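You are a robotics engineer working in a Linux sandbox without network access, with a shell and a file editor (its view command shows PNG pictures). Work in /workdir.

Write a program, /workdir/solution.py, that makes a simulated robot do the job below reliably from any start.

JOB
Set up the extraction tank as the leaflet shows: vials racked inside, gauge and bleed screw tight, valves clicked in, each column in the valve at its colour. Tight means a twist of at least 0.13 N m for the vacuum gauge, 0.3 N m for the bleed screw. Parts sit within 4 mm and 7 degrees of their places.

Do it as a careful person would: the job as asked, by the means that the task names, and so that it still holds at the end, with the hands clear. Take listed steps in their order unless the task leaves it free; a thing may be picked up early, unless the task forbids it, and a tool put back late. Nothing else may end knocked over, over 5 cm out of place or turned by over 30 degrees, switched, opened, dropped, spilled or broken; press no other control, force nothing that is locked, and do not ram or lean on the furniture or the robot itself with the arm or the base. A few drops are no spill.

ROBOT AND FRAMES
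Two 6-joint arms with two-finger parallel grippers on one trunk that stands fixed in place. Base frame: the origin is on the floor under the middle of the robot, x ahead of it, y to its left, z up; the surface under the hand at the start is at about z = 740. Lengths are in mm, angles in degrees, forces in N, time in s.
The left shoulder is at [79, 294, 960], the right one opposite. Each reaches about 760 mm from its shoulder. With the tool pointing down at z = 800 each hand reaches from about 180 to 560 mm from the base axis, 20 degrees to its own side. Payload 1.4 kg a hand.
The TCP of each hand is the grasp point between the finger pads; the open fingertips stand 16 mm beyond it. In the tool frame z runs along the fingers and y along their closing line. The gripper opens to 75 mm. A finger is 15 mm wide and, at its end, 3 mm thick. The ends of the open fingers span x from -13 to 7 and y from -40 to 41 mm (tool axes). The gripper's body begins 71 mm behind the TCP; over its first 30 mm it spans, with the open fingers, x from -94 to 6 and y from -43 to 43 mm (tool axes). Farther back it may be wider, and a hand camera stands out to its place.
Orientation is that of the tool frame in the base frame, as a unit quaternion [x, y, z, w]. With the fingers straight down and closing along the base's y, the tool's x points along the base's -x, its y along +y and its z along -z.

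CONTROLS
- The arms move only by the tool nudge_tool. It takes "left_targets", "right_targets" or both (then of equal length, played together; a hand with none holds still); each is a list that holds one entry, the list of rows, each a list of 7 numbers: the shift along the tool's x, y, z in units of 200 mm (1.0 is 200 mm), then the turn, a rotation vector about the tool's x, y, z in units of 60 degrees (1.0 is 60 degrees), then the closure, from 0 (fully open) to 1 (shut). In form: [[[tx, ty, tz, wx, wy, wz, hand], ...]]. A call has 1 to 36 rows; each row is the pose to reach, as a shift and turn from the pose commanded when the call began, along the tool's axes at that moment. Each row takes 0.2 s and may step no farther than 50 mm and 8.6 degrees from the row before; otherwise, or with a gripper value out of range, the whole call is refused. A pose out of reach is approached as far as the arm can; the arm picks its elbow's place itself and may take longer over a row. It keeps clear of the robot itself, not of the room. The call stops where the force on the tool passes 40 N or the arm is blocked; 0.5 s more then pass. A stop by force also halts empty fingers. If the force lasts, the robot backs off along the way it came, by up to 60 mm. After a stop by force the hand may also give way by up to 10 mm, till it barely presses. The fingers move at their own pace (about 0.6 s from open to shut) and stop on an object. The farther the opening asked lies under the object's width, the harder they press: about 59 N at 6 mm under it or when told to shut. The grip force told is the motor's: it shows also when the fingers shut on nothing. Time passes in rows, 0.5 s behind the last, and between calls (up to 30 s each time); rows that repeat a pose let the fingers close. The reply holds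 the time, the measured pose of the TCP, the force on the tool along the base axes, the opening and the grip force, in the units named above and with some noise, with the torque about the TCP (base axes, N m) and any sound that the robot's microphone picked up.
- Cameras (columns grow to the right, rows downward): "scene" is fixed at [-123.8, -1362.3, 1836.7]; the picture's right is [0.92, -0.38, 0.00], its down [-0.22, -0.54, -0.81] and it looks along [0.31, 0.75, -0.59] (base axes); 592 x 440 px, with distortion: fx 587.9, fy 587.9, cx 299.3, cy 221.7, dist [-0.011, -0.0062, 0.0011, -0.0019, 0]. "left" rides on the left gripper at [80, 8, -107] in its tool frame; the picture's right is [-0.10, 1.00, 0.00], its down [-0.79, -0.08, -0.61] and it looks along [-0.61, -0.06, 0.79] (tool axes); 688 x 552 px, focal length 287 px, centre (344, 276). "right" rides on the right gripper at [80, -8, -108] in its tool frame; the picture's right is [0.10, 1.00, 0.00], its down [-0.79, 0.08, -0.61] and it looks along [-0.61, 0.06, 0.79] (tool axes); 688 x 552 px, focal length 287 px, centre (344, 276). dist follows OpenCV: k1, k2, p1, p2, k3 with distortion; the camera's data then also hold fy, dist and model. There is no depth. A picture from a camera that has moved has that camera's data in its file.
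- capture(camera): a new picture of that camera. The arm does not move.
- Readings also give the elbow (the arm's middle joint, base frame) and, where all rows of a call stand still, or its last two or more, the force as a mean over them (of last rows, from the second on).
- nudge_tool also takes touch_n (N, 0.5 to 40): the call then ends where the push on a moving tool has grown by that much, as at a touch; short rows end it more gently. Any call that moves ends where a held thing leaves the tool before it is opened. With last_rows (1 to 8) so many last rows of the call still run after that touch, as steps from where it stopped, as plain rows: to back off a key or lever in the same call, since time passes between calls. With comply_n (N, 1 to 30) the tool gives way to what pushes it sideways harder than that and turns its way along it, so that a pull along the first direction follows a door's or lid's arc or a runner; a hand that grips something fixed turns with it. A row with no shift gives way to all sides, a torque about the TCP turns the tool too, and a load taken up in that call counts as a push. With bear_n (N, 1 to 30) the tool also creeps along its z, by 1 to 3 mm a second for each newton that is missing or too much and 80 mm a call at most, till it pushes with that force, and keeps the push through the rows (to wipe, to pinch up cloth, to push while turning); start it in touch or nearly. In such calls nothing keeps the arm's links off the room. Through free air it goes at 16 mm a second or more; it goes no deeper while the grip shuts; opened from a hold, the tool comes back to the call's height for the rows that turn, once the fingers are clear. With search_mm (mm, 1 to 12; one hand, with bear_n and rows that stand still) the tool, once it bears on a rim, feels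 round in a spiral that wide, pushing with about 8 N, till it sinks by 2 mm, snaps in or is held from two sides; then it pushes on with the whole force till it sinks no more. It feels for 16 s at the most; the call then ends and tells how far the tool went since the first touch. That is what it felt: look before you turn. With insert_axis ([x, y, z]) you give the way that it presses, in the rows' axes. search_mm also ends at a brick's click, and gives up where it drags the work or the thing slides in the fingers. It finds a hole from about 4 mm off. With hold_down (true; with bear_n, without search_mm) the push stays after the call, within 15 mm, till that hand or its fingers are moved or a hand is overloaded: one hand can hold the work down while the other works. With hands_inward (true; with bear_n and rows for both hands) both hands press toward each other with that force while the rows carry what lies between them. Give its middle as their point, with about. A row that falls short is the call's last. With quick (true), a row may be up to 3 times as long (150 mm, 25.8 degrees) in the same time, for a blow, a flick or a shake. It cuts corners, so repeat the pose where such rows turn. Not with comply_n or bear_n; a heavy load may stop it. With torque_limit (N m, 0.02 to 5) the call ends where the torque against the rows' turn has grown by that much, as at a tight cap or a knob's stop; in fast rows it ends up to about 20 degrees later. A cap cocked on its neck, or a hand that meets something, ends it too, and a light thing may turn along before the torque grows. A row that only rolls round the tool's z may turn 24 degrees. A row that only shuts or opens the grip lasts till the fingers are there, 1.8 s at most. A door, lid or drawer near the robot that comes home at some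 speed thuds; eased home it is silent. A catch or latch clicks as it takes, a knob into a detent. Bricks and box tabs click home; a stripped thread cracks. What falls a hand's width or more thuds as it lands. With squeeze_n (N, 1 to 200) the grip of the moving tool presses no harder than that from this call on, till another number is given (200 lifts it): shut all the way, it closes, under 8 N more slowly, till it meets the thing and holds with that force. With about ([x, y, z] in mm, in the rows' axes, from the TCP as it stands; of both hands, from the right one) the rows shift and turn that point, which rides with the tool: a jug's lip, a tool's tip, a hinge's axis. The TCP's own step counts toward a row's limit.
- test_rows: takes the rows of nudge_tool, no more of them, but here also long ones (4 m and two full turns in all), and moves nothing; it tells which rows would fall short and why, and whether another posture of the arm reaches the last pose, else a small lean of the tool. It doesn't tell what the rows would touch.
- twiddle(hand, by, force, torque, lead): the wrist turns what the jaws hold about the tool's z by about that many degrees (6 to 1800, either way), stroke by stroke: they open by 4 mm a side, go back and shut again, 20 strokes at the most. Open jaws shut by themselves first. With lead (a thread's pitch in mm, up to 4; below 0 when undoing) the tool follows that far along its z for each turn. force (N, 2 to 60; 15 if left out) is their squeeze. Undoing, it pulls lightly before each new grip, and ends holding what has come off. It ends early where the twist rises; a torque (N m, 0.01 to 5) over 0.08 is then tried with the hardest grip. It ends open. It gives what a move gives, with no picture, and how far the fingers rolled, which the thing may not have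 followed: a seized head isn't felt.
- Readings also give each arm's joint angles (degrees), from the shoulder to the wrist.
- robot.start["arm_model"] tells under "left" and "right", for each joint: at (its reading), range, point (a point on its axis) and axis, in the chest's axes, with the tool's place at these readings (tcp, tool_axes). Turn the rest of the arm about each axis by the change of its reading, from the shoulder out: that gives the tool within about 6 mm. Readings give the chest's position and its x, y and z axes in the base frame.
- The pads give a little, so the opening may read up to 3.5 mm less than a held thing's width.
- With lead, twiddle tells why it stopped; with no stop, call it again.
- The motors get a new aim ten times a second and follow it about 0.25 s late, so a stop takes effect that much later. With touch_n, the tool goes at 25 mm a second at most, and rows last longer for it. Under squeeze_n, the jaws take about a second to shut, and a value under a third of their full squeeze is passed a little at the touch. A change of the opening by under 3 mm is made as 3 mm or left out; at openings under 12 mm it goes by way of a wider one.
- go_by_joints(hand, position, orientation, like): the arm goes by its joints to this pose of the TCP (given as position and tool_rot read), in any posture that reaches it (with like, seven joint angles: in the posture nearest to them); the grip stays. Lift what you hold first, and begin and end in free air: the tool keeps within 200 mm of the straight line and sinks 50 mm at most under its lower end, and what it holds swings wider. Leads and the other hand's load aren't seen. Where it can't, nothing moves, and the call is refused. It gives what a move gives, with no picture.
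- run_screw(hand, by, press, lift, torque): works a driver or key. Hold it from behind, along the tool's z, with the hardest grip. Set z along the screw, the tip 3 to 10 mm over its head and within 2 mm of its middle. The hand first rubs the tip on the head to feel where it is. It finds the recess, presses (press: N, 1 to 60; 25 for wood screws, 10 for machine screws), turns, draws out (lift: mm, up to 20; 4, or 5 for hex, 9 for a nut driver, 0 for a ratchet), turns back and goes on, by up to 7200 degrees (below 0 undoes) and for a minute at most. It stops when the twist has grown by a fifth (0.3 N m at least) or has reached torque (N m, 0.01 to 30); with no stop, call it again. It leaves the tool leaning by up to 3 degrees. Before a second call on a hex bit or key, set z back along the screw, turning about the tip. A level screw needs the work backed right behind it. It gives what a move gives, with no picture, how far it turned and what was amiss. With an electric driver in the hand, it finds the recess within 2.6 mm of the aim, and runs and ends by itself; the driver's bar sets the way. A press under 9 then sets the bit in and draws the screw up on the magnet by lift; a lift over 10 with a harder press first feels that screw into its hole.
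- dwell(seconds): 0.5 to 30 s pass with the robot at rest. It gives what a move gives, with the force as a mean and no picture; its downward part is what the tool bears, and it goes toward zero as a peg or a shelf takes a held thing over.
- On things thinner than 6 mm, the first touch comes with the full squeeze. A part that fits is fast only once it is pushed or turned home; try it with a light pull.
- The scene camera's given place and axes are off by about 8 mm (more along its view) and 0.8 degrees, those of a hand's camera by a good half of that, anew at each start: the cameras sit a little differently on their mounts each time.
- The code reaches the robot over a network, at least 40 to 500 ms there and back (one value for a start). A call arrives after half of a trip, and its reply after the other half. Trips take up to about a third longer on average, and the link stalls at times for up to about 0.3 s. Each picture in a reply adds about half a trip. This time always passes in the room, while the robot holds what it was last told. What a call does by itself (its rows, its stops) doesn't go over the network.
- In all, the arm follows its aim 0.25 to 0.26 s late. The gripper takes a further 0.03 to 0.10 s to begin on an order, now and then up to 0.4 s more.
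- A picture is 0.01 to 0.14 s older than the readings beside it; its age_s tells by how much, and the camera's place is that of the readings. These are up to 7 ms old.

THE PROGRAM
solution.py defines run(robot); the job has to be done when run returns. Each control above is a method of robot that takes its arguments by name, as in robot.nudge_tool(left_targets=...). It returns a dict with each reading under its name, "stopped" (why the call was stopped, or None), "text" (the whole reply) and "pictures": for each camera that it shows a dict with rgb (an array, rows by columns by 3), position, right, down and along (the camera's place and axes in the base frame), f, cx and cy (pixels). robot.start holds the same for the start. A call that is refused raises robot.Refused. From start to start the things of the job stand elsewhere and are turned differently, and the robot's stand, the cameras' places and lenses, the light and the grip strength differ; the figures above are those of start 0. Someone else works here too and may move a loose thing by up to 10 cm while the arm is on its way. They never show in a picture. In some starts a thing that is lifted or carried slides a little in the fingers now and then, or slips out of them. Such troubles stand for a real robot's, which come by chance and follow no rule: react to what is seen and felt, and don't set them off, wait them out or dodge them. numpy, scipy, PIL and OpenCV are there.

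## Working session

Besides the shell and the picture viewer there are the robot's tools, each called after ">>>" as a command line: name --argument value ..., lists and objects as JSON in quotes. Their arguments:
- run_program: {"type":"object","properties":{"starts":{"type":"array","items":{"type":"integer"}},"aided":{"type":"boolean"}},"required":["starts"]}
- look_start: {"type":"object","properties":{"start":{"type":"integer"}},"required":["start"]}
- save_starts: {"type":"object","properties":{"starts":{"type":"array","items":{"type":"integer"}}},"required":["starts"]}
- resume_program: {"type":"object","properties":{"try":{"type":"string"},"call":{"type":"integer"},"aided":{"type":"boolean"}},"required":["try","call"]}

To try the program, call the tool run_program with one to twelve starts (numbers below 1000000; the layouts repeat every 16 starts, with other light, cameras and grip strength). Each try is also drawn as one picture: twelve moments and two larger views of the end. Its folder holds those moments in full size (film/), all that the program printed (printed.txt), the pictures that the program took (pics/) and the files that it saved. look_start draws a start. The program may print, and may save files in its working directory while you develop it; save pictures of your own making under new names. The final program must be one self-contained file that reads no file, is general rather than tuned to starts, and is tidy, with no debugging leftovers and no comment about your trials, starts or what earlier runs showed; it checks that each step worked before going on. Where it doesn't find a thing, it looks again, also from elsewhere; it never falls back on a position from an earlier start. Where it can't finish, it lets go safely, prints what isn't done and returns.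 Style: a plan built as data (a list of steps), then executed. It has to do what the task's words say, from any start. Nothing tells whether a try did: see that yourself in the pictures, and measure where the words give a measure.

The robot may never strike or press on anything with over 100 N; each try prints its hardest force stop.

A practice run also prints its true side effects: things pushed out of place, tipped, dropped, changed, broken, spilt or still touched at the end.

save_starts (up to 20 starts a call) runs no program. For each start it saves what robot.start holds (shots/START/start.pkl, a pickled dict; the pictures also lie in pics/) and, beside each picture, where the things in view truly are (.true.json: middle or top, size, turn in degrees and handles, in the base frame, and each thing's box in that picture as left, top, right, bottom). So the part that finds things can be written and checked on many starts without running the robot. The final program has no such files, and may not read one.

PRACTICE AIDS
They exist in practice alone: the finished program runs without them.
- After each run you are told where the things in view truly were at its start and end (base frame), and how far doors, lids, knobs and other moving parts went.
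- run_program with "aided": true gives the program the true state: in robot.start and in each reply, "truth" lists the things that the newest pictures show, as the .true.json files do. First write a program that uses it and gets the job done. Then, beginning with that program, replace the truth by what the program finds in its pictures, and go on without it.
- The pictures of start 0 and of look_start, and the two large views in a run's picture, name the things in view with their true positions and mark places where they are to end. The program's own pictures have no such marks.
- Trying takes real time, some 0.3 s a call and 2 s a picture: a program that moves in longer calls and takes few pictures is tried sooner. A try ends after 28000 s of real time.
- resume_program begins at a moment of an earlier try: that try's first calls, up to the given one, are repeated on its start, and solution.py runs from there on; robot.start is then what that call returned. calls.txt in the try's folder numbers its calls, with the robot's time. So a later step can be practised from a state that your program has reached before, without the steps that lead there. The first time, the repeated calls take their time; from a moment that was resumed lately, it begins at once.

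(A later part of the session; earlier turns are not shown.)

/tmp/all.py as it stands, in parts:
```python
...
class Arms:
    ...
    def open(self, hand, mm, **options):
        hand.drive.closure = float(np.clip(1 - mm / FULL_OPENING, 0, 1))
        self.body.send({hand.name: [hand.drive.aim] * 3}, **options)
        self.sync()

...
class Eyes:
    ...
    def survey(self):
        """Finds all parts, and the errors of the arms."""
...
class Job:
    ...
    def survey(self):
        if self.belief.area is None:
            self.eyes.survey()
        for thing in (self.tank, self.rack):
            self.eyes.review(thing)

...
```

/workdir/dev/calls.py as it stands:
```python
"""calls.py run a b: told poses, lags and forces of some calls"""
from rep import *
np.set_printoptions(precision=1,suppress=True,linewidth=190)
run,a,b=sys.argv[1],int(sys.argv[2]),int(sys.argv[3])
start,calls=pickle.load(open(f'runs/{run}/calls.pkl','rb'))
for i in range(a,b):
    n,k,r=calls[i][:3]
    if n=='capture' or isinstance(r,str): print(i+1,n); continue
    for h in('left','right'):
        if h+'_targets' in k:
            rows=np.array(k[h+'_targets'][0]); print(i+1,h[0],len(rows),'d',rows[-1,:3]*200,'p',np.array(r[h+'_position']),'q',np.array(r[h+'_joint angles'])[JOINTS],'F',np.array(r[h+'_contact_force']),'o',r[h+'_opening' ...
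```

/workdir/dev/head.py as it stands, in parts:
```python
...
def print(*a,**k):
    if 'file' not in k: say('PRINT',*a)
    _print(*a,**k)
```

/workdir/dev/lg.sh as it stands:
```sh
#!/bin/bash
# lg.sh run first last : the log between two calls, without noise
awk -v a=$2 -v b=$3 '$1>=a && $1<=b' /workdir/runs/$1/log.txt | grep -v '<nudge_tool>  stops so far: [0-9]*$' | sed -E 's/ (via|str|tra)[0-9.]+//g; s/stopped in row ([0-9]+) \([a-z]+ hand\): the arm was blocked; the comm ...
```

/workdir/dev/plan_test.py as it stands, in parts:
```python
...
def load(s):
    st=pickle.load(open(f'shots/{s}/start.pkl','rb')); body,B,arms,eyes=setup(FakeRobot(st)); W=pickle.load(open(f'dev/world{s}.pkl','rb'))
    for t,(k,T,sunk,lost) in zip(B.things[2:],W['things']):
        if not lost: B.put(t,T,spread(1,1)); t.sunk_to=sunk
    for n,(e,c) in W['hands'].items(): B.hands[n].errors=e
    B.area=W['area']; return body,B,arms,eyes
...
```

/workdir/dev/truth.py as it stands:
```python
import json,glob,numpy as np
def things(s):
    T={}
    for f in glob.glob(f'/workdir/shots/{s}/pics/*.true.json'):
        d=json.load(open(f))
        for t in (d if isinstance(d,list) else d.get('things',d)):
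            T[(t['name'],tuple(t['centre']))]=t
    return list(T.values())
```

```bash
cd /workdir; dev/lg.sh 012_start2 632 1300 150 | grep -v "look [rl]" | grep -v "grasp\|carry\|side look" | cut -c1-130 | awk '!seen[$0]++' | head -120
```

```text
632 stays screw [479.1 -126.4 869.1] -> [479.9 -126.9 868.8] axis [-0.1 0. 1. ] lid
632 tightened screw [0.8 1.5 -0. ] lean 3.7
632 STEP valve 1 clicked in
632 plan valve [252.7 172. 760.6] axis [0. -0. 1.] left a-15 w14 [0. 0. 25.5] cost 1.1 0.8s
637 straddle (253 171 777 y-45 p-15) err [-0.6 1.4 -0.2] open 28
647 lower [-0.5 0.1 12.7] -> [0.4 0.3 6. ] F [-0.4 -1.8 5. ]
648 push 5 [-0.4 -0.1 4.2] F [-1.6 0. 6.3] lean 0.5
651 push 12 [-1.2 -0.4 1.6] F [1. -2. 14.3] lean 0.9
652 <nudge_tool> heard: snap
652 push 18 [-2.4 -0.1 -4.8] F [0.3 -2.7 18.4] lean 1.2
653 entered [-0.8 -0.2 -0.5] lean 0.4 fast
657 put valve [-0.3 0. 0.7] lean 0.5
657 STEP valve 2 clicked in
657 plan valve [279.8 201.3 745. ] axis [1. -0. 0.] left a90 w32 [-4.5 2. 16.1] cost 12.7 STOP [300.7 97.2 747.2] None 15.2s
664 straddle (279 202 756 y89 p0) err [-0.7 0.6 -0.5] open 46
670 lower [-1.8 -0.3 7.5] -> [-2.8 0.5 3. ] F [-1. 1.2 0.6]
674 put valve [2.3 -7.9 -1.5] lean 0.8
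674 plan valve [292.8 82.7 745.1] axis [-0. -1. 0.] left a55 w14 [-2.5 0. 29.7] cost 7.0 1.3s
678 straddle (292 65 754 y-90 p-35) err [0.1 0.6 1. ] open 28
691 lower [-0.8 0.4 14.5] -> [1. -0.3 8.2] F [-1.3 0.5 3.5]
692 push 5 [0.3 0. 6.3] F [0.4 -1.1 5.7] lean 0.4
694 NOT ENTERED [0. 0.7 8. ] lean 0.6 
699 lower [0.2 -0.8 16.1] -> [1.4 -1.5 7.2] F [-1.5 1.5 2.9]
700 push 5 [0.3 -1. 4.7] F [0.6 -0.6 6.4] lean 0.5
702 NOT ENTERED [0.4 1.6 7.7] lean 0.4 
709 lower [0.3 0.3 14. ] -> [1.3 -0.3 7.9] F [-1.7 1.8 3.7]
710 push 5 [0.1 -0.5 6. ] F [0.1 -0.5 5.8] lean 0.5
712 entered [0.6 1.9 7.6] lean 1.0 
716 put valve [0.4 1.8 7.6] lean 0.5
716 upright valve left a15 [0. 0. 25.5]
720 straddle (474 19 884 y-30 p15) err [1. -0.8 1. ] open 28
722 push 12 [-0.3 -0.1 3. ] F [5. -2.3 10.1] lean 0.4
723 push 18 [-2.8 0.7 -2. ] F [-2. 1.1 13.4] lean 0.6
724 <nudge_tool> stopped in row 3 (left hand): the force on the tool passed its limit at 40 N (the readings are from after the sto
724 push 24 [-0.1 -1. -1.5] F [2. -1.1 2.1] lean 0.5
729 STEP valve 3 clicked in
729 plan valve [448.2 -305.4 745.8] axis [-1. 0. 0.] right a-45 w14 [4.6 0. 27.3] cost 8.5 0.9s
734 straddle (431 -305 755 y-1 p45) err [0.8 -0.8 0.6] open 28
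745 lower [0.8 1. 15.1] -> [0.8 0.2 9.8] F [-1.3 -0.3 3.4]
746 push 5 [0.1 1. 6.8] F [0.8 -1.1 4.9] lean 0.5
748 NOT ENTERED [0.7 0.9 8.2] lean 0.9 
756 lower [1.7 1.8 15.8] -> [7.9 3.7 14.5] F [-0.6 1. 5. ]
757 push 5 [7.7 3.6 13.5] F [-2.2 -0.2 6.1] lean 2.7
758 NOT ENTERED [-3.1 9.3 14.4] lean 3.2 
765 lower [1.9 0.8 18.1] -> [2.4 0.7 17.1] F [-5.5 2.2 13.7]
766 push 5 [2. 1.1 17.2] F [-3.2 2.9 13.5] lean 2.4
767 NOT ENTERED [-0.6 1.2 18.2] lean 2.6 
771 lower [-0.3 1. 24.2] -> [-0.7 1.7 22.6] F [-7. 1.3 15.9]
772 push 5 [-1.4 2.3 23.2] F [-3.8 -0.3 13.2] lean 4.9
773 NOT ENTERED [-1.5 -1.3 24.4] lean 6.2 
781 lower [6.9 -2.9 17.8] -> [11.9 -5.3 9.1] F [-3.1 -2.3 17. ]
782 push 5 [11.7 -5.9 8.2] F [-4.5 -2.1 20.5] lean 3.9
783 NOT ENTERED [7.2 12.6 9.9] lean 5.4 
791 lower [-3.7 -2.5 9.6] -> [-3.4 -2.3 9.8] F [-2.7 0. 12.8]
792 push 5 [-4.4 -1.6 9.3] F [-0.8 0.7 13.9] lean 0.9
793 NOT ENTERED [2.2 -4. 9.9] lean 1.9 
801 lower [0.4 -1. 10. ] -> [1. -0.7 10.6] F [-1.8 -0.4 4.4]
802 push 5 [0.4 -0.5 9.1] F [-1. -0.5 10.1] lean 1.4
803 NOT ENTERED [1.2 1.3 10.6] lean 2.2 
811 lower [-1.8 1.2 14.8] -> [-0.3 1.3 10.4] F [-0.2 -0.1 3.3]
812 push 5 [-0.6 1.5 9.5] F [-2.4 -0.1 6.2] lean 0.6
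813 NOT ENTERED [-1.2 1. 11.5] lean 0.9 
819 lower [1.7 -2. 11.3] -> [4.2 -1.9 11.7] F [-0.4 1. 3.2]
820 push 5 [3.4 -1.4 10.5] F [0.4 1.1 6.9] lean 1.0
821 NOT ENTERED [1.5 3.9 12.2] lean 1.8 
823 PRINT Trying again, since the valve doesn't go into the lid.
826 PRINT Letting go, since there is no room for the hand at the valve.
826 ABANDON valve
830 relocate valve
836 RELOCATED valve [481.1 -17.9 873.7] -> [440.7 2.4 747.4] axis [-1. -0. -0.2] None
836 plan valve [440.7 2.4 747.4] axis [-1. -0. -0.2] NO PLAN 26.4s
836 plan valve [440.7 2.4 747.4] axis [-1. -0. -0.2] NO PLAN TIGHT 26.9s
836 plan valve [486.6 -141.6 748. ] axis [-0.1 -1. -0.2] NO PLAN 21.1s
836 plan valve [460.9 167.3 744.8] axis [0.4 -0.9 -0. ] left a90 w32 [-4.9 0.8 16.1] cost 11.4 STOP [324.1 92.5 747.2] None 20.4s
836 plan red [498.9 217.3 774.2] axis [-0. -0. 1.] left a-15 w15 [0. 0. 32.] cost 3.5 STOP [302.6 243.7 745. ] strip 21.9s
836 PRINT Taking another valve, since no hand can bring the valve to its place.
836 plan valve [460.9 167.3 744.8] axis [0.4 -0.9 -0. ] left a90 w32 [-4.9 0.8 16.1] cost 17.8 STOP [312.7 97.2 747.2] None 22.7s
841 straddle (459 168 755 y2 p30) err [1.6 -1.3 1.4] open 40
845 relocate valve
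851 RELOCATED valve [460.9 167.2 745. ] -> [458.4 171.2 744.8] axis [0.3 -1. -0.1] None
851 PRINT Trying again, since the fingers have missed the valve.
851 plan valve [458.4 171.2 744.8] axis [0.3 -1. -0.1] left a90 w32 [-4.5 2. 16.1] cost 16.9 STOP [312.7 97.2 747.2] None 22.8s
855 straddle (456 170 756 y16 p15) err [-0.1 0.9 0.4] open 41
861 lower [-0.5 -0.6 4.8] -> [0.3 -1.1 2.6] F [-0.9 0.7 1. ]
865 put valve [1.1 -1.1 1.4] lean 2.7
865 plan valve [311. 79.8 746.5] axis [-0. -1. 0.] left a55 w14 [-2.5 0. 29.7] cost 6.8 1.2s
869 straddle (310 63 754 y-92 p-35) err [0.8 0.9 1.1] open 28
883 lower [3.3 -4.6 21.8] -> [13.2 -11.6 20.5] F [-1.1 0.7 9.4]
884 push 5 [12.7 -11.5 19.2] F [-1.7 0. 12. ] lean 4.3
885 NOT ENTERED [12. 13.3 20.7] lean 4.5 
893 lower [2.9 -3.1 20. ] -> [10.4 -8.7 18.9] F [-4.6 3.8 13.7]
894 push 5 [10.2 -8.1 16.6] F [-3.8 2.6 16.5] lean 3.9
895 NOT ENTERED [9.5 12.5 18.9] lean 5.0 
906 lower [2.9 -2.7 19.5] -> [10.6 -7.7 17.6] F [-4.1 1.3 17.5]
907 <nudge_tool> BLOCKED r3 BLOCKED r3
907 push 5 [16.6 -9.7 27.2] F [-0.6 0.6 0.6] lean 6.0
908 NOT ENTERED [9.6 15. 25.6] lean 5.5 
916 lower [3.5 -3.1 20.5] -> [12.7 -7.4 20.2] F [-2.3 1.6 12. ]
917 push 5 [12. -5.9 18.1] F [-3.8 0.4 14.3] lean 3.6
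918 NOT ENTERED [6.2 14. 20.3] lean 4.2 
926 lower [1.8 -0.5 19.8] -> [9.3 -4.9 17.8] F [-2.7 1.2 15.8]
927 <nudge_tool> BLOCKED r3 BLOCKED r3
927 push 5 [16.9 -7.8 29.3] F [0.5 0.5 0.1] lean 6.5
928 NOT ENTERED [7.5 14.7 26.8] lean 5.8 
939 lower [-2.9 1.8 9.9] -> [-0.7 -0.5 8.3] F [-1.4 1.6 3.3]
940 push 5 [-1.7 -0.4 5.6] F [0.2 -0.4 7. ] lean 0.7
942 entered [0.1 0.2 7.1] lean 0.6 
946 put valve [0.7 1.5 6.8] lean 1.0
946 upright valve right a15 [0. 0. 25.5]
951 straddle (474 -17 885 y30 p15) err [0.2 1.1 0.6] open 28
953 push 12 [-1.6 -0.1 3.9] F [0. -0.1 7. ] lean 0.6
954 push 18 [-2. -0.6 0.7] F [-2.2 -1.1 13.4] lean 0.9
955 <nudge_tool> heard: snap
955 push 24 [-1.8 -1. -5.3] F [1.1 1.1 20.6] lean 1.4
960 STEP valve 4 clicked in
960 plan valve [440.4 2.6 748.3] axis [-1. -0.1 -0.3] NO PLAN 28.9s
960 plan valve [440.4 2.6 748.3] axis [-1. -0.1 -0.3] NO PLAN TIGHT 28.9s
960 plan valve [486.8 -141.7 748. ] axis [-0.1 -1. -0.2] NO PLAN 21.6s
960 plan red [499.3 216.9 774.5] axis [-0. -0. 1.] left a-15 w15 [0. 0. 32.] cost 3.5 STOP [303. 243.9 744.8] strip 22.8s
960 plan green [389.1 300.8 774.4] axis [0. -0. 1.] left a-15 w15 [0. 0. 32.] cost 3.1 STOP [303. 243.9 744.8] strip 23.1s
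```

```bash
cd /workdir; dev/lg.sh 012_start2 729 775 150 | grep  "carry\|side look\|<nudge\|look" | cut -c1-130; dev/lg.sh 012_start2 865 945 150 | grep  "carry\|side look\|<nudge" | cut -c1-130; cat dev/rep.py | head -60; export OPENBLAS_NUM_THREADS=1; python - <<'E'
import pickle,numpy as np
np.set_printoptions(precision=1,suppress=True,linewidth=190)
S=pickle.load(open('runs/012_start2/survey.pkl','rb'))
for k,T,s,l in S['things']: print(k,T[:3,3],T[:3,2] if k not in('tank','lid','rack','strip','tray') else T[:3,0],l)
E
```

```text
729 look l 
732 look r 
737 look r val0.79 val0.40 shift [3.6 0.2 1.9] 7.2deg
740 look r val0.70 shift [-1.6 0. -1.5] 2.7deg
740 carry (467 -10 909 y-209 p-38) open 12.9 [-2.2 -2.4 32.3] lean 2.1
740 side look [-2.4 2.2 32.3] -> [-2.4 2.2 32.3] lean 2.1
748 look r val0.66 shift [0. -0. -0.6] 1.1deg
750 look r val0.69 shift [7. 0. 2.7] 13.7deg
760 look r val0.86 shift [5.5 -0.3 -11.1] 3.1deg
760 side look [3.7 -2.9 32.9] -> [3.7 -2.9 32.9] lean 4.0
769 look r tan0.07 val0.80 shift [0.9 0.1 -1.2] 0.7deg
775 look r val0.80 shift [0.3 0.1 -0.5] 0.3deg
874 carry (466 -12 900 y-14 p55) open 12.9 [-0.5 0.4 23.9] lean 0.4
877 side look [0.2 0.5 23.9] -> [-0.7 1. 24.3] lean 0.8
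900 side look [15. -8.4 24.5] -> [13.4 -7.3 24.7] lean 5.4
907 <nudge_tool> BLOCKED r3 BLOCKED r3
927 <nudge_tool> BLOCKED r3 BLOCKED r3
933 side look [14.9 -7.7 24.5] -> [13.6 -7.6 24.7] lean 5.6
from lib import *
import time
from truth import things as truth_things
class End(Exception): pass
class Replay:
    Refused=KeyError
    def __init__(s,run):
        s.start,s.calls=pickle.load(open(f'/workdir/runs/{run}/calls.pkl','rb')); s.k=0; s.npic=0
    def __getattr__(s,name):
        def call(**k):
            if s.k>=len(s.calls): raise End()
            n,k0,r=s.calls[s.k][:3]; s.k+=1
            if n!=name: raise End('diverged at %d: %s for %s'%(s.k,name,n))
            s.npic+=name=='capture'
            return full(r)
        return call
def full(r):
    if r.get('pictures'): r=dict(r); r['pictures']={n:{**p,'rgb':cv2.imdecode(p['rgb'],-1)} for n,p in r['pictures'].items()}
    return r
def setup(robot):
    body=Body(robot); B=Belief(body,robot.start['pictures']); arms=Arms(body,B); return body,B,arms,Eyes(body,B,arms)
def shots_of(run):
    "(hand, picture, readings) of every capture"
    R=Replay(run); body=Body(R); out=[]
    for c in R.calls:
        n,k,r=c[:3]
        if isinstance(r,str) or n=='test_rows': continue
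        if n=='capture': out.append((k['camera'],full(r)['pictures'][k['camera']],c[3] if len(c)>3 else body.readings()))
        else: body.take(r)
    return R.start,out
def offline_survey(run):
    start,S=shots_of(run); body,B,arms,eyes=setup(FakeRobot(start)); V=[]; left=list(S)
    def views_of(hand,looks,origin=(0,0)):
        for _ in looks:
            if not left or left[0][0]!=hand.name: return
            n,p,r=left.pop(0); V.append(View(B,hand,p,r)); V[-1].grey=hand.grey; yield V[-1]
    eyes.views_of=views_of; eyes.survey(); return B,eyes,V
def wire(view,B,things,s=2,gain=150):
    B.advance(view.readings); eye=view.hand.camera.pose()
    im=np.ascontiguousarray(cv2.resize(np.clip(view.image*gain,0,255).astype(np.uint8)[...,::-1],None,fx=s,fy=s,interpolation=cv2.INTER_CUBIC))
    for t in things:
        T=t.pose(); pts=t.shape.edges(apply(inverse(T),eye[:3,3]),3)[0]; px,l=view.project(eye,apply(T,pts))
        for p in px[(l[:,2]>30)&view.inside(px)]: cv2.circle(im,tuple(np.round(((p+.5)*s-.5)*16).astype(int)),10,(0,255,0),-1,cv2.LINE_AA,4)
    return np.ascontiguousarray(im[::-1,::-1])
def compare(B,s):
    TT=truth_things(s%16); C=np.array([t['centre'] for t in TT]); lid=B.things[2]
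    W=[T for k,T in true_things(s) if k=='lid'][0]@inverse(lid.pose()); o=[]
    for t in B.things[2:]:
        if t.lost: o.append(t.kind[:3]+':LOST'); continue
        c=apply(W,t.middle()); d=np.linalg.norm(C-c,axis=1).min()
        if d>4 and t.kind not in('strip','tray'): o.append('%s:%.1f'%(t.kind[:3],d) if d<15 else '%s(%d,%d,%d)'%(t.kind[:3],*c))
    return ' '.join(o)
lid [331.4 -28.8 740.3] [ 0.1 -1.   0. ] False
rack [236.7 -11.2 740.1] [-0.  1. -0.] False
tank [476.3 -15.3 740.9] [-0.  1. -0.] False
strip [301.  171.8 740.5] [-1. -0.  0.] False
strip [300.6 243.9 740.4] [-1. -0.  0.] False
tray [ 314.8 -208.   740. ] [ 1.  0. -0.] False
vial [ 410.4 -205.9  744.4] [0. 0. 1.] False
vial [ 362.5 -207.4  744.7] [0. 0. 1.] False
vial [ 315.  -208.1  744.9] [0. 0. 1.] False
vial [ 266.8 -208.7  745. ] [ 0. -0.  1.] False
vial [ 218.7 -210.4  745.2] [0. 0. 1.] False
gauge [ 386.1 -373.1  739.7] [0. 0. 1.] False
screw [ 361.  -265.9  739.9] [-0.  0.  1.] False
valve [453.7 182.6 745.5] [ 0.4 -0.9 -0. ] False
valve [253.  171.6 745. ] [-0. -0.  1.] False
valve [263.8 200.9 746.8] [ 1. -0. -0.] False
valve [361.5 142.4 746.3] [ 0.9 -0.5 -0. ] False
valve [ 487.9 -126.7  747.8] [-0.2 -1.  -0. ] False
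red [498.3 217.2 739.6] [-0. -0.  1.] False
yellow [219.2 303.  739.8] [ 0. -0.  1.] False
green [387.3 301.  739.6] [-0. -0.  1.] False
blue [259.  327.8 739.9] [ 0. -0.  1.] False
purple [338.7 313.5 739.7] [-0. -0.  1.] False
```

```bash
cd /workdir; cat src/d_search.py
```

```text
# ---------------------------------------------------------------- finding things

def marks(tone, weight, x=(0,), y=(0,), z=(0,), beside=(0,)):
    """Points of a thing that show a tone (or, with a weight below zero, don't); beside is across the line of sight."""
    points = np.array([[a, b, c, d] for a in x for b in y for c in z for d in beside], float)
    return tone, weight, points


def both(*values):
    return [sign * value for value in values for sign in (-1, 1)]


def block_marks(tone, x, y, z):
    return [marks(tone, 1, both(x - 6, 0.62 * x, x / 5), both(y - 6), [z]),
            marks(tone, -0.6, both(x - 15, x / 3), both(y + 12), [z / 2]), marks(tone, -0.4, both(x + 12), both(6), [z / 2])]


MARKS = {
    "lid": [marks(colour, 0.2, [x - 5, x + 5], both(28), [12]) for x, colour in zip(SLOTS, COLOURS)],
    "rack": block_marks("teal", 121, 30, 3) + [marks("teal", 0.5, both(85, 51, 17), both(8), [52])],
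    "tank": [marks("black", 0.6, both(135, 90, 30), both(45), [7]), marks("black", 0.4, both(126, 80, 30), both(35), [92]),
             marks("floor", 0.4, both(110, 60, 20), both(15), [13]), marks("black", -0.6, both(110, 60, 20), both(15), [13])],
    "strip": block_marks("slate", 118, 16, 14) + [marks("black", 0.3, STORES, z=[14])],
    "tray": block_marks("slate", 118, 19, 24) + [marks("brown", 0.3, STORES, z=[30])],
    "vial": [marks("brown", 1, z=[30, 45, 58], beside=both(3)), marks("brown", -0.7, z=[30, 45, 58], beside=both(12)),
             marks("brown", -0.2, z=[82])],
    "gauge": [marks("white", 1, both(8), both(8), [33]), marks("brass", 0.5, z=[3], beside=both(4)),
              marks("black", 0.4, z=[20], beside=both(19)), marks("white", -0.7, z=[33], beside=both(23)),
              marks("black", -0.2, z=[20], beside=both(27))],
    "screw": [marks("brass", 1, z=[18, 26], beside=both(7)), marks("brass", -0.7, z=[18, 26], beside=both(18)),
              marks("brass", -0.4, z=[-18, 50])],
    "valve": [marks("black", 1, z=[15, 22, 28], beside=both(2.5)), marks("black", -0.8, z=[15, 22, 28], beside=both(11)),
              marks("black", -0.25, z=[42]), marks("black", -0.25, z=[3]), marks("white", 0.15, z=[4])],
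    **{colour: [marks(colour, 1, z=[29, 38, 47], beside=both(3)), marks(colour, -0.6, z=[29, 47], beside=both(12)),
                marks(colour, -0.4, z=[12, 66]), marks("white", 0.3, z=[16, 62, 68])] for colour in COLOURS},
}
TILTS = {"vial": [0, 0, 90], "valve": [90, 90, 0, 180], "gauge": [0, 0, 0, 54, 90, 180], "screw": [0, 0, 0, 74, 90, 180],
         **{colour: [0, 0, 90, 90, 55, 180] for colour in COLOURS}}
TELLTALES = {"lid": 5, "gauge": 2}                # how many of a thing's first marks a search may start from
HOLDERS = {"strip": (5, 14), "tray": (5, 24)}     # the heights of a hole's floor and of its mouth
HOLDER_OF = {"vial": "tray", "valve": "strip", **dict.fromkeys(COLOURS, "strip")}
SLOPPY = {"black": 0.14, "white": 0.05, "floor": 0.02}


def likeness(image, tone):
    """From 0 to 1: how much each pixel looks like a tone, in light or shade."""
    own = np.log(np.array(TONES[tone], np.float32) + 0.06)
    logs = np.log(image + np.float32(0.06)) - own
    light = logs.mean(-1)
    hue = ((logs - light[..., None]) ** 2).sum(-1) / (0.012 + 0.4 * norm(own - own.mean()) + SLOPPY.get(tone, 0)) ** 2
    darker, lighter = {"black": (1.5, 0.22), "white": (0.17, 1.0), "slate": (0.5, 0.25), "floor": (0.2, 0.3)}.get(tone, (0.7, 0.4))
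    return np.exp(-0.5 * (hue + (light / np.where(light < 0, darker, lighter)) ** 2))


class Relief:
    """How high over the bench something can rest at each place: on top of some things, or else at a given level."""

    def __init__(self, things, level=0.0):
        self.heights = np.full((100, 200), level)
        for thing in things:
            cloud = apply(thing.pose(), thing.shape.cloud)
            np.maximum.at(self.heights, self.cells(cloud[:, :2]), cloud[:, 2] - BENCH)
        raised = self.heights[self.heights > 3]
        self.levels = raised if len(raised) else [level]

    def cells(self, places):
        return tuple(np.clip(places / 10 + [0, 100], 0, [99, 199]).astype(int).T)

    def __call__(self, places):
        return self.heights[self.cells(places)]


def enlarged(coarse):
    return cv2.resize(coarse, None, fx=COARSE, fy=COARSE, interpolation=cv2.INTER_NEAREST)


class Search:
    """Looks for things in several pictures by scoring a great many poses."""

    def __init__(self, belief, views, relief=None):
        self.belief, self.views, self.relief = belief, views, relief
        self.eyes = [view.eye() for view in views]
        self.random = np.random.default_rng(0)
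        self.maps = {}
        self.covers = [belief.rendering(view) for view in views]

    def map(self, k, tone):
        """Likeness to a tone; not a number where a known thing accounts for that tone."""
        if (k, tone) not in self.maps:
            depth, colour, _ = self.covers[k]
            known = cv2.dilate((np.isfinite(depth) & (likeness(colour, tone) > 0.3)).astype(np.uint8), np.ones((2, 2)))
            like = likeness(self.views[k].image, tone).astype(np.float16)
            like[enlarged(known) > 0] = np.nan
            self.maps[k, tone] = like
        return self.maps[k, tone]

    def holes(self, kind):
        """Where a thing of a kind could stand in a holder."""
        holders = [thing for thing in self.belief.known() if thing.kind == HOLDER_OF.get(kind)]
        return np.array([apply(holder.pose(), [x, 0, 0])[:2] for holder in holders for x in STORES]).reshape(-1, 2)

    def frames(self, kind, poses):
        """Places, axes and hidden heights for rows of x and y of the middle, heading and tilt."""
        shape, levels = SHAPES[kind], np.zeros((len(poses), 2))
        if self.relief is not None:
            ahead = shape.half[0] * np.c_[np.cos(np.radians(poses[:, 2])), np.sin(np.radians(poses[:, 2]))] * (shape.radius > 60)
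            levels[:, 0] = np.max([self.relief(poses[:, :2] + share * ahead) for share in (-0.8, -0.4, 0, 0.4, 0.8)], 0)
        for hole in self.holes(kind):
            levels[(np.linalg.norm(poses[:, :2] - hole, axis=1) < 5) & (poses[:, 3] == 0)] = HOLDERS[HOLDER_OF[kind]]
        R = Rotation.from_euler("ZY", poses[:, 2:], degrees=True).as_matrix()
        lowest = (R[:, 2] @ shape.extremes.T).min(1)
        return np.c_[poses[:, :2] - (R @ shape.centre)[:, :2], BENCH + levels[:, 0] - lowest], R, levels[:, 1]

    def score(self, kind, poses):
        places, R, _ = self.frames(kind, poses)
        total, count = np.zeros(len(poses)), np.zeros(len(poses))
        local = np.vstack([points for _, _, points in MARKS[kind]])
        centres = (places[:, None] + local[:, :3] @ R.transpose(0, 2, 1)).astype(np.float32)
        for k, (view, eye) in enumerate(zip(self.views, self.eyes)):
            beside = unit(np.cross(R[:, :, 2], places - eye[:3, 3])).astype(np.float32)
            pixels, ahead = view.project(eye.astype(np.float32), centres + local[:, 3:].astype(np.float32) * beside[:, None])
            u, v = np.clip(pixels + 0.5, 0, view.size - 1).astype(int).transpose(2, 0, 1)
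            shown = view.inside(pixels) & (ahead[..., 2] > 40) & (self.covers[k][0][v // COARSE, u // COARSE] > ahead[..., 2] - 6)
            first, worth, seen = 0, 0, 0
            for tone, weight, points in MARKS[kind]:
                part = slice(first, first + len(points))
                first = part.stop
                like = self.map(k, tone)[v[:, part], u[:, part]].astype(np.float32)
                valid = shown[:, part] & ~np.isnan(like)
                worth = worth + weight * np.where(valid, like - 0.25 * (weight > 0), 0).mean(1)
                seen = seen + (weight > 0) * weight * valid.mean(1)
            total += np.maximum(worth, -0.1)
            count += seen
        return total / (count + 0.8)

    def seeds(self, kind, count, zone):
        """Random poses that each bring one of the thing's marks onto a pixel of its tone."""
        poses = []
        for k, (view, eye) in enumerate(zip(self.views, self.eyes)):
            tone, _, points = MARKS[kind][k % TELLTALES.get(kind, 1)]
            v, u = np.nonzero((self.map(k, tone) > 0.45) & (enlarged(self.covers[k][0]) > 130))
            if len(u):
                pick = self.random.integers(len(u), size=4 * count // len(self.views))
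                rays = view.rays(eye, np.c_[u[pick], v[pick]])
                tries = np.c_[np.zeros((len(pick), 2)), self.random.uniform(-180, 180, len(pick)),
                              self.random.choice(TILTS.get(kind, [0]), len(pick))]
                tries[::2, 2] = 90 * np.round(tries[::2, 2] / 90) + wrap(tries[::2, 2], 90) / 4
                places, R, _ = self.frames(kind, tries)
                mark = places + np.einsum("nij,nj->ni", R, points[self.random.integers(len(points), size=len(pick)), :3])
                if self.relief is not None:
                    mark[:, 2] += self.random.choice(self.relief.levels, len(pick)) - self.relief(tries[:, :2])
                reach = (mark[:, 2] - eye[2, 3]) / np.minimum(rays[:, 2], -1e-3)
                tries[:, :2] = eye[:2, 3] + reach[:, None] * rays[:, :2] - mark[:, :2]
                poses.append(tries[zone(tries[:, :2]) & (reach < 650)])
        poses = np.vstack(poses + [np.zeros((0, 4))])
        crowd = np.unique(poses[:, :2] // 12, axis=0, return_inverse=True, return_counts=True)
        return poses[np.argsort(self.random.random(len(poses)) * crowd[2][crowd[1].ravel()] ** 0.7)[:count]]

    def varied(self, kind, poses, mm):
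        """Poses near the given ones; when the scatter is wide, some small things get another way to rest."""
        shape, count = SHAPES[kind], len(poses)
        poses, noise = poses.copy(), self.random.normal(size=(count, 5)) * mm
        if mm > 3 and shape.radius < 60:
            poses[::2, 2:] = np.c_[self.random.uniform(-180, 180, count), self.random.choice(TILTS.get(kind, [0]), count)][::2]
        along = np.radians(poses[:, 2])
        poses[:, :2] += noise[:, :2] + 2 * (shape.radius > 60) * noise[:, 4:] * np.c_[np.cos(along), np.sin(along)]
        poses[:, 2] += noise[:, 2] * 60 / shape.radius
        poses[:, 3] += noise[:, 3] * 30 / shape.radius * (poses[:, 3] % 180 > 0)
        return poses

    def candidates(self, kind, wanted, zone):
        """The best poses at places apart from each other."""
        shape = SHAPES[kind]
        poses = self.seeds(kind, 3000 + 250 * wanted, zone)
        if not len(poses):
            return []
        scores = self.score(kind, poses)
        for mm in (6, 5, 4, 3, 2, 1.4, 1):
            order = np.argsort(-scores)
            poses, scores = poses[order], scores[order]
            free, groups = np.ones(len(poses), bool), []
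            while free.any() and len(groups) < (3 if mm > 4 else 1) * wanted:
                offsets = poses[:, :2] - poses[free.argmax(), :2]
                if shape.radius > 60:
                    offsets = offsets @ spin(poses[free.argmax(), 2])[:2, :2] * [0.12, 0.6]
                near = free & (np.linalg.norm(offsets, axis=1) < 13 + 0.2 * shape.radius * (shape.radius < 60))
                near &= (poses[:, 3] == 0) == (poses[free.argmax(), 3] == 0)
                groups.append(np.resize(np.flatnonzero(near)[:6], 60 if mm > 4 else 150))
                free &= ~near
            tries = self.varied(kind, poses[np.concatenate(groups)], mm)
            poses, scores = np.vstack([poses, tries]), np.r_[scores, self.score(kind, tries)]
        holes = self.holes(kind)
        poses = np.vstack([poses[[group[0] for group in groups]], np.c_[holes, np.zeros_like(holes)][zone(holes)]])
        return [(score, frame(place, R), hidden) for score, place, R, hidden in zip(self.score(kind, poses), *self.frames(kind, poses))
                if score > 0.03]

    def verify(self, kind, T, hidden):
        """Fits the edges in the nearest pictures; gives the thing and the share of its edges that are there."""
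        thing = Thing(kind, None)
        thing.local, thing.sunk_to = T, BENCH + hidden + 1
        lengthwise = np.r_[T[:3, 0] * 8 * (kind in HOLDERS), 0, 0, 0]
        doubt, fits = resting_doubt(thing, 3) + np.outer(lengthwise, lengthwise), []
        middle = apply(T, thing.shape.centre)
        for k in np.argsort([norm(eye[:3, 3] - middle) for eye in self.eyes]):
            view = self.views[k]
            self.belief.advance(view.readings)
            fit = Fit(view, thing, thing.local, doubt + self.belief.slack(view.hand, middle), self.belief.scene())
            if fit.amount > 5:
                fits.append(fit)
                if fit.support > 0.5:
                    gain = doubt @ np.linalg.inv(doubt + self.belief.slack(view.hand, middle) + 1e-9 * np.eye(6))
                    thing.local = twisted(thing.local, gain @ fit.moved, apply(thing.local, thing.shape.centre))
                    doubt = doubt - gain @ (doubt - np.linalg.inv(np.linalg.inv(fit.doubt) + fit.weight) @ gain.T)
                    doubt = (doubt + doubt.T) / 2
            if len(fits) == 4:
                break
        return thing, sum(fit.amount * fit.support for fit in fits) / (sum(fit.amount for fit in fits) + 6)

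    def find(self, wanted, zone, spare, least):
        """For counts of kinds, the best things that don't overlap."""
        rated = []
        for kind, count in wanted.items():
            for score, T, hidden in self.candidates(kind, 2 * count + spare, zone):
                ends = [T, T @ frame([0, 0, 77.5], np.diag([1.0, -1, -1]))] if kind in COLOURS and abs(T[2, 2]) < 0.5 else [T]
                thing, support = max((self.verify(kind, end, hidden) for end in ends), key=lambda pair: pair[1])
                cloud = apply(thing.local, thing.shape.cloud)
                cloud = cloud[cloud[:, 2] > thing.sunk_to]
                overlap = max([2] + [-other.shape.distance(apply(inverse(other.pose()), cloud)).min() for other in self.belief.known()])
                support += 0.08 * (hidden > 0) - 0.05 * (0.25 < abs(T[2, 2]) < 0.98) - 0.03 * (overlap - 2)
                if support > least - 0.12 * thing.big:
                    rated.append((support + 0.5 * score, thing))
        found = []
        for _, thing in sorted(rated, key=lambda pair: -pair[0]):
            apart = all(other.shape.distance(apply(inverse(other.pose()), thing.middle()[None]))[0] > 1
                        for other in found + self.belief.known() if other.kind not in ("tank", "rack"))
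            if apart and sum(other.kind == thing.kind for other in found) < wanted[thing.kind]:
                found.append(thing)
        return found


def resting_doubt(thing, mm, share=1.0):
    """How unsure the pose is of a thing that lies, is perched or stands in a holder or on the bench; share scales all but its place."""
    lowest = apply(thing.pose(), thing.shape.extremes)[:, 2].min()
    if lowest > max(BENCH + 4, thing.sunk_to):
        return spread([mm, mm, 4 * share], [6 * share, 6 * share, 60 * mm / thing.shape.radius])
    if abs(thing.pose()[2, 2]) < 0.98:
        return spread([mm, mm, 1.5 * share], [5 * share, 5 * share, 60 * mm / thing.shape.radius])
    if thing.sunk_to > BENCH + 5:
        return spread([mm, mm, 0.5 * share], [1.5 * share, 1.5 * share, 1])
    return spread([mm, mm, 0.3 * share], [0.15 * share, 0.15 * share, 40 * mm / thing.shape.radius])
```

```bash
cd /workdir; export OPENBLAS_NUM_THREADS=1; python dev/calls.py 012_start2 877 886; python dev/calls.py 012_start2 740 748;  python dev/calls.py 012_start2 750 758; python dev/show.py 012_start2 876n,899n,932n,748n 1.05
```

```text
878 l 4 d [ 8.8 -1.6  6. ] p [475.8 -28.8 918.1] q [ 43.5  24.9 107.4  -9.9 111.   17.4] F [-0.5 -0.7  2.3] o 12.9 
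879 l 4 d [11.9 -4.5 -1.5] p [472.9 -31.6 917.3] q [ 43.9  24.8 108.2 -11.2 110.9  17.5] F [-1.7  2.2  4.5] o 12.9 
880 l 4 d [6.8 7.9 1.7] p [473.9 -28.5 917.1] q [ 43.4  24.6 108.3 -10.8 110.6  17.6] F [-1.9  0.4  5.8] o 12.9 
881 l 4 d [ 7.8 -0.7 -0.5] p [472.5 -30.3 916.6] q [ 43.9  24.8 108.2 -10.7 111.2  17.8] F [0.2 0.8 6.3] o 12.9 
882 l 4 d [8.5 0.2 0.7] p [472.1 -31.6 916. ] q [ 44.   24.9 108.2 -10.8 111.2  17.4] F [-1.4  0.8  7.4] o 12.9 
883 l 6 d [15.4  0.1 10.6] p [480.1 -37.1 915.1] q [ 44.   26.4 109.  -16.6 111.8  17.2] F [-1.1  0.7  9.4] o 12.9 
884 l 3 d [25.6  7.6  0.1] p [479.5 -37.3 913.8] q [ 44.1  26.5 109.2 -16.9 111.7  16.9] F [-1.7  0.  12. ] o 12.9 
885 l 3 d [-45.4  -9.7  -5.4] p [480.6 -37.  916.4] q [ 44.1  26.3 109.2 -17.1 111.9  16.6] F [-1.6  1.4  6.4] o 12.9 
886 l 1 d [-25.6  -2.4 -11. ] p [480.5 -36.5 918.7] q [ 44.   26.  109.1 -16.7 111.9  16.4] F [ 1.1 -1.9  1.5] o 12.9 
741 r 4 d [-13.7   7.6  20. ] p [475.2 -12.8 891.4] q [  50.3   45.1   77.2   47.5  127.7 -101.1] F [-2.  -1.2  3. ] o 12.9 
742 r 4 d [ 0.1 -3.6 -1.2] p [477.8 -10.  894.5] q [  50.3   45.    76.7   47.1  127.7 -101.5] F [0.1 0.1 1.6] o 12.9 
743 r 4 d [-1.7  0.6  0.4] p [475.5 -11.3 891.4] q [  50.4   45.5   76.6   47.9  127.8 -101.4] F [-0.4 -1.6  1.9] o 12.9 
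744 r 4 d [-1.3 -2.1 -0.4] p [476.9  -8.3 893.3] q [  50.4   45.5   76.1   47.7  127.5 -101.2] F [ 0.  -0.3  0.3] o 12.9 
745 r 4 d [-8.3  0.7 10.3] p [476.8  -9.2 888.3] q [  50.5   45.8   77.    46.3  128.1 -101. ] F [-1.3 -0.3  3.4] o 12.9 
746 r 3 d [-18.4  10.8   9.8] p [476.   -8.1 885. ] q [  50.5   46.    77.1   46.1  127.7 -101.1] F [ 0.8 -1.1  4.9] o 12.9 
747 r 3 d [ 20.4  -9.4 -16.2] p [476.9  -9.3 886.9] q [  50.5   46.    77.    46.2  128.1 -100.9] F [-0.9 -0.8  2.7] o 12.9 
748 capture
751 r 6 d [-14.    0.5  14.5] p [476.4 -13.5 896.1] q [  47.2   44.8   70.4   56.3  115.8 -102.8] F [ 0.9 -0.1  0.8] o 12.9 
752 r 4 d [-6.6 -4.6 -2.8] p [474.8  -6.1 899.6] q [  47.8   44.4   70.3   55.8  115.4 -103.3] F [-0.7 -0.7  0.2] o 12.9 
753 r 4 d [4.  4.4 5.2] p [476.3  -8.6 897.2] q [  47.5   44.4   70.7   55.4  115.2 -103.3] F [-1.2 -0.8  0.9] o 12.9 
754 r 4 d [0.4 1.6 1.7] p [474.8 -12.5 896.9] q [  47.3   44.4   70.6   56.4  115.3 -103.3] F [-2.2 -1.6  2.6] o 12.9 
755 r 4 d [-0.2 -1.9  1.3] p [477.6  -9.1 896.9] q [  47.3   44.5   70.6   55.1  115.3 -103.2] F [0.2 0.7 2.1] o 12.9 
756 r 4 d [-6.2  0.6 12.4] p [482.8  -7.5 895.8] q [  47.3   44.6   71.7   52.3  116.6 -103.1] F [-0.6  1.   5. ] o 12.9 
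757 r 3 d [-11.    6.8   9.5] p [482.2  -6.9 894.5] q [  47.4   44.6   71.8   52.2  116.4 -103.1] F [-2.2 -0.2  6.1] o 12.9 
758 r 3 d [ 18.7 -10.6 -19.3] p [484.1  -7.7 896.4] q [  47.3   44.5   71.9   51.8  117.  -103. ] F [0.9 0.8 3.8] o 12.9 
```

View /workdir/v/a.png

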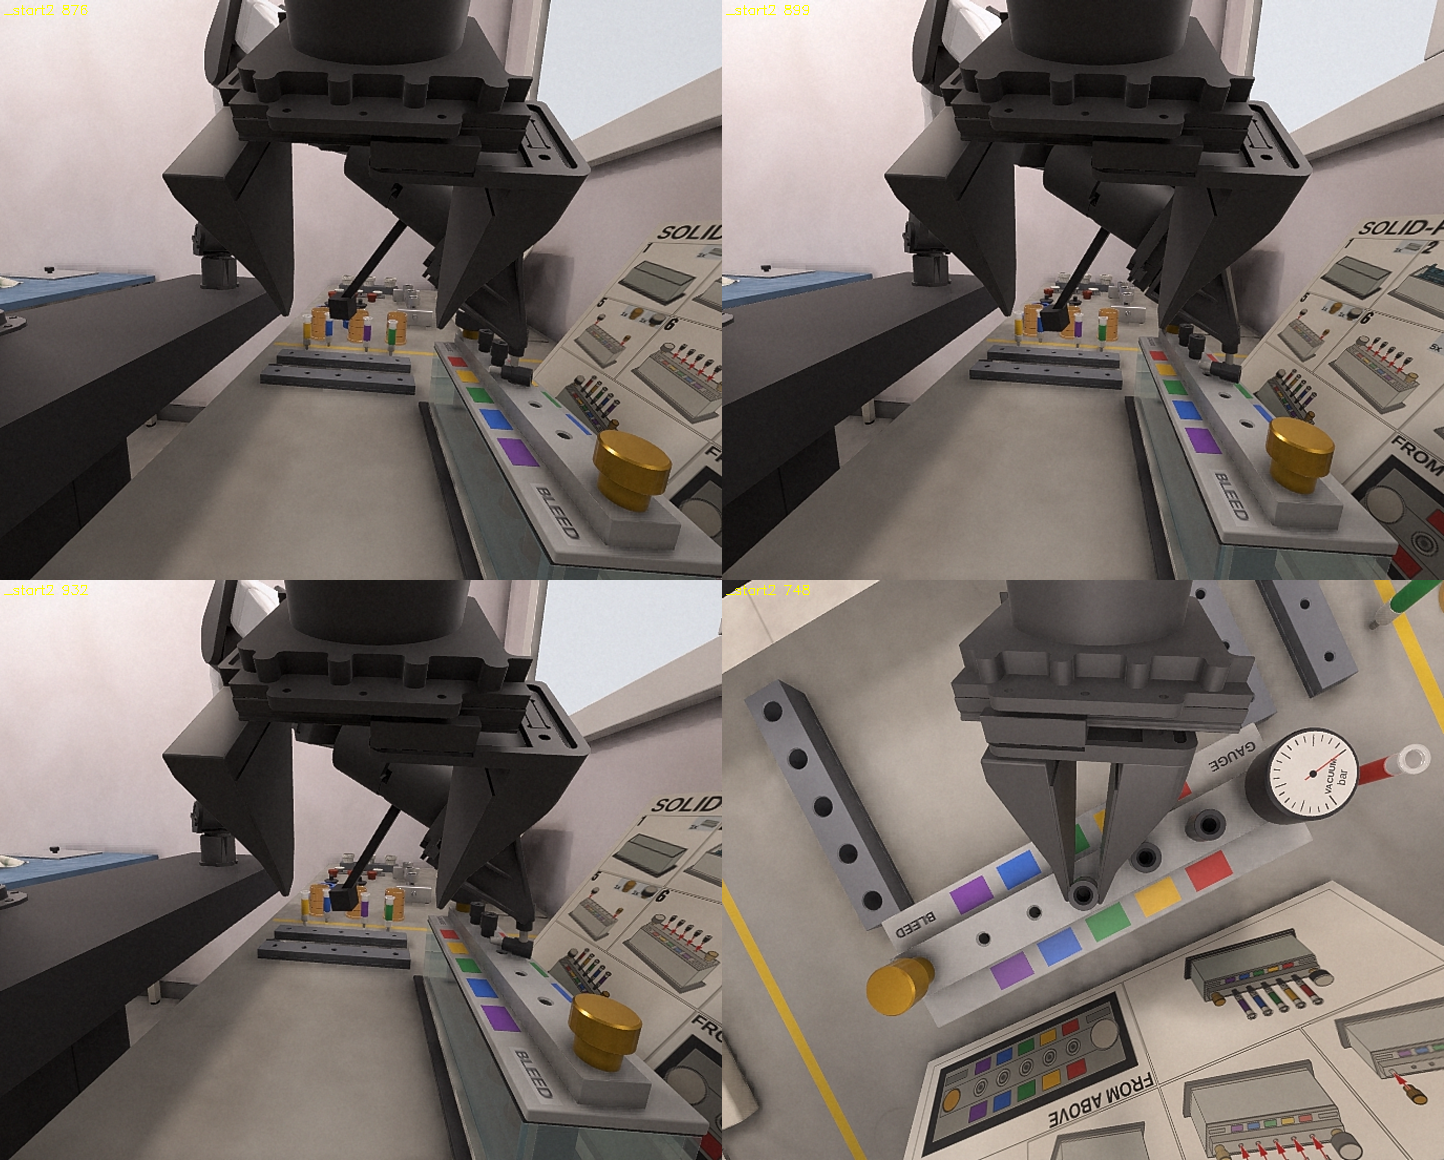

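```bash
cd /workdir; dev/lg.sh 012_start9 74 232 150 | grep -v "grasp" | cut -c1-120 | awk '!seen[$0]++' | head -90
```

```text
74 look r
74 drawn [594.5 -30.2 741.2] -> [469.4 -35.1 741.5] goal [470. -35.2 740. ] yaw -90.3
74 STEP the rack in the tank
74 plan rack [289.9 -56.4 773.9] axis [0. 0. 1.] right a12 w28 [0. 0. 48.] cost 7.0 0.2s
77 look r rac0.52
79 straddle (290 -58 793 y-270 p12) err [-0.2 0.1 1.6] open 42
82 look r rac0.56 shift [-1.1 0.3 0. ] 0.3deg
84 look r rac0.74 shift [1.3 -0.2 -1.1] 0.2deg
84 carry (471 -36 902 y90 p12) open 27.5 [-0.3 -3.2 93.1] lean 0.6
87 lower [-0.2 0.5 85.7] -> [1.5 5.3 76.9] F [4.5 2.4 2. ]
88 push 5 [-0.7 8.3 74.9] F [1.7 0. 2.6] lean 2.0
89 NOT ENTERED [9.2 1.1 74.4] lean 2.3 
91 look r rac0.70 shift [10. -1.7 -9.2] 1.2deg
93 lower [0.3 -0.5 86.6] -> [3.5 2.1 79.6] F [3.3 1.5 3.6]
94 push 5 [2.2 1.7 76.7] F [5.5 1.6 4.1] lean 1.3
95 NOT ENTERED [1.6 -2.2 77.1] lean 1.5 
97 look r rac0.69 shift [-0.8 1.3 5.9] 1.9deg
99 look l rac0.41 shift [-0. -0. 0.] 0.0deg
100 side look [0.6 3.2 87.2] -> [0.6 4.2 86.9] lean 2.3
103 lower [-0.3 -0.7 80.3] -> [0.4 -0.2 76.7] F [2.7 0.6 2.9]
104 push 5 [-0.3 -0.5 75.9] F [1.9 1. 3.6] lean 0.2
105 NOT ENTERED [-0. -0.1 77. ] lean 0.3 
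107 look r rac0.77 shift [-2.9 0.3 2.2] 2.1deg
109 lower [-0.4 2.5 81.8] -> [0.9 3.8 78.5] F [3.6 1.5 2.5]
110 push 5 [0.4 3.5 77.9] F [3.3 1.1 3.2] lean 0.8
111 NOT ENTERED [4.9 -2.5 81. ] lean 1.3 
113 look r rac0.71 shift [0.4 -0. 0.7] 0.4deg
116 lower [-0.9 -3.1 79.5] -> [-0.7 -1.2 77. ] F [3.6 1.4 1.5]
117 push 5 [-2.5 -0.3 75.8] F [1.3 -0.9 0.1] lean 1.0
118 NOT ENTERED [-0.1 1.9 77. ] lean 1.1 
120 look r rac0.77 shift [0.2 -0.1 -1.3] 0.2deg
122 look l rac0.44 shift [-0. -0. 0.] 0.0deg
123 side look [-1.9 -0.3 97.6] -> [-2.7 -0.2 96.6] lean 1.1
125 lower [-2.6 -0.8 83.8] -> [-1.8 -0.4 78.5] F [3.6 1.1 2.1]
126 push 5 [-2.3 -0.4 77.3] F [0. -0.7 0.1] lean 1.0
127 NOT ENTERED [-0. 1.6 79.9] lean 1.4 
129 look r rac0.83 shift [-2.4 -0.3 -1.6] 0.4deg
132 lower [2.5 -0.9 83.2] -> [3.2 -0.4 80.4] F [-1.9 -0.5 -0.7]
133 push 5 [2.6 -1.3 79.4] F [0.1 0.8 1.3] lean 0.9
134 NOT ENTERED [-1.9 -3.6 80. ] lean 1.4 
136 look r rac0.81 shift [-7.6 0.6 4.7] 0.8deg
138 lower [-0.6 4.7 84.9] -> [-0.2 5.9 78.2] F [3.1 1. 1.8]
139 push 5 [-0.8 5.7 76.8] F [0.3 -0.5 1.8] lean 1.0
140 NOT ENTERED [5.8 0.9 78.1] lean 1.2 
142 look r rac0.82 shift [-0.3 0.1 -0.1] 0.3deg
146 lower [0.6 -5.8 84.8] -> [2.1 -4.8 78. ] F [3.2 1.7 3.3]
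147 push 5 [1.1 -5. 76.3] F [-2.7 -1. -0.6] lean 1.0
148 NOT ENTERED [-5.6 -1.9 77.1] lean 1.2 
150 look r rac0.82 shift [0.1 0.1 0. ] 0.2deg
150 PRINT Trying again, since the rack doesn't go into the tank.
153 look r rac0.81 shift [0.8 0.1 -0.8] 0.2deg
154 carry (285 -60 810 y-270 p7) open 27.5 [-4.8 4.7 16.7] lean 0.4
156 lower [6.4 7.5 10.7] -> [5.6 4.7 1.3] F [-0.8 2.2 5.3]
160 look r rac0.37
160 relocate rack
166 not shown rack [0.41, 0.25, 0.47]
166 RELOCATED rack [295.1 -52.2 773.9] -> [295.8 -18.7 774.8] axis [0. 0. 1.] None
166 plan rack [295.8 -18.7 774.8] axis [0. 0. 1.] NO PLAN 0.0s
166 plan rack [295.8 -18.7 774.8] axis [0. 0. 1.] NO PLAN TIGHT 0.0s
166 plan valve [351.3 118.7 746.1] axis [0.9 -0.4 -0. ] left a105 w14 [-4.9 0. 26.3] cost 5.1 STOP [355.7 141.9 747.2] N
169 look l rac0.58
171 straddle (358 115 757 y-22 p15) err [0.6 1.2 0.5] open 28
174 look l rac0.58 val0.92 shift [1. 0.2 -1. ] 0.3deg
175 carry (356 117 781 y-89 p14) open 12.9 [-23.5 0.3 -0.5] lean 0.5
177 lower [-0.4 -0.1 6.4] -> [-0.3 -0.1 3.2] F [-0.4 1. 0.8]
181 look l
181 put valve [-1. -0.1 -0.3] lean 1.0
181 plan rack [295.9 -18.6 775. ] axis [0. 0. 1.] NO PLAN 0.0s
181 plan rack [295.9 -18.6 775. ] axis [0. 0. 1.] NO PLAN TIGHT 0.0s
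181 plan valve [355.3 126.1 748. ] axis [-0. -1. -0.] left a90 w14 [-4.5 0. 27.5] cost 4.8 STOP [355.7 141.9 747.2] None
183 look l rac0.58
185 straddle (355 114 758 y-91 p-2) err [-1.9 -0.2 -0.7] open 28
188 look l val0.93 shift [0.6 0.1 0.6] 1.0deg
189 carry (356 115 780 y-90 p-1) open 12.9 [-23.6 1.3 -0.5] lean 0.0
191 lower [1.1 0.5 6.6] -> [1. 0.6 4.5] F [-0.1 0.4 0.2]
195 look l
195 put valve [-0.1 0.2 1. ] lean 2.0
195 plan rack [296.2 -18.2 774.9] axis [0. 0. 1.] NO PLAN 0.0s
195 plan rack [296.2 -18.2 774.9] axis [0. 0. 1.] NO PLAN TIGHT 0.0s
195 plan valve [356. 124.8 746.7] axis [0. -1. -0.] right a-75 w14 [4.9 0. 24.7] cost 4.9 STOP [367. 137.2 747.2] None 1
199 look r val0.59
203 straddle (356 113 757 y-270 p14) err [-1. -1.9 -1.9] open 28
206 look r val0.79 shift [-0.1 0.2 -0.3] 0.5deg
207 carry (346 116 780 y44 p15) open 12.9 [-24.6 -0.4 -0.4] lean 0.2
209 lower [-0.1 -0.2 5.1] -> [-1.5 -1.1 -0.8] F [-0.6 0.2 0. ]
213 look r rac0.56
213 put valve [1.1 -0. 2. ] lean 2.8
213 PRINT Trouble with the rack in the tank: no hand can bring the rack to its place.
213 plan rack [296. -18.2 774. ] axis [0. 0. 1.] right a-12 w28 [0. 0. 48.] cost 7.0 0.1s
215 look r 
```

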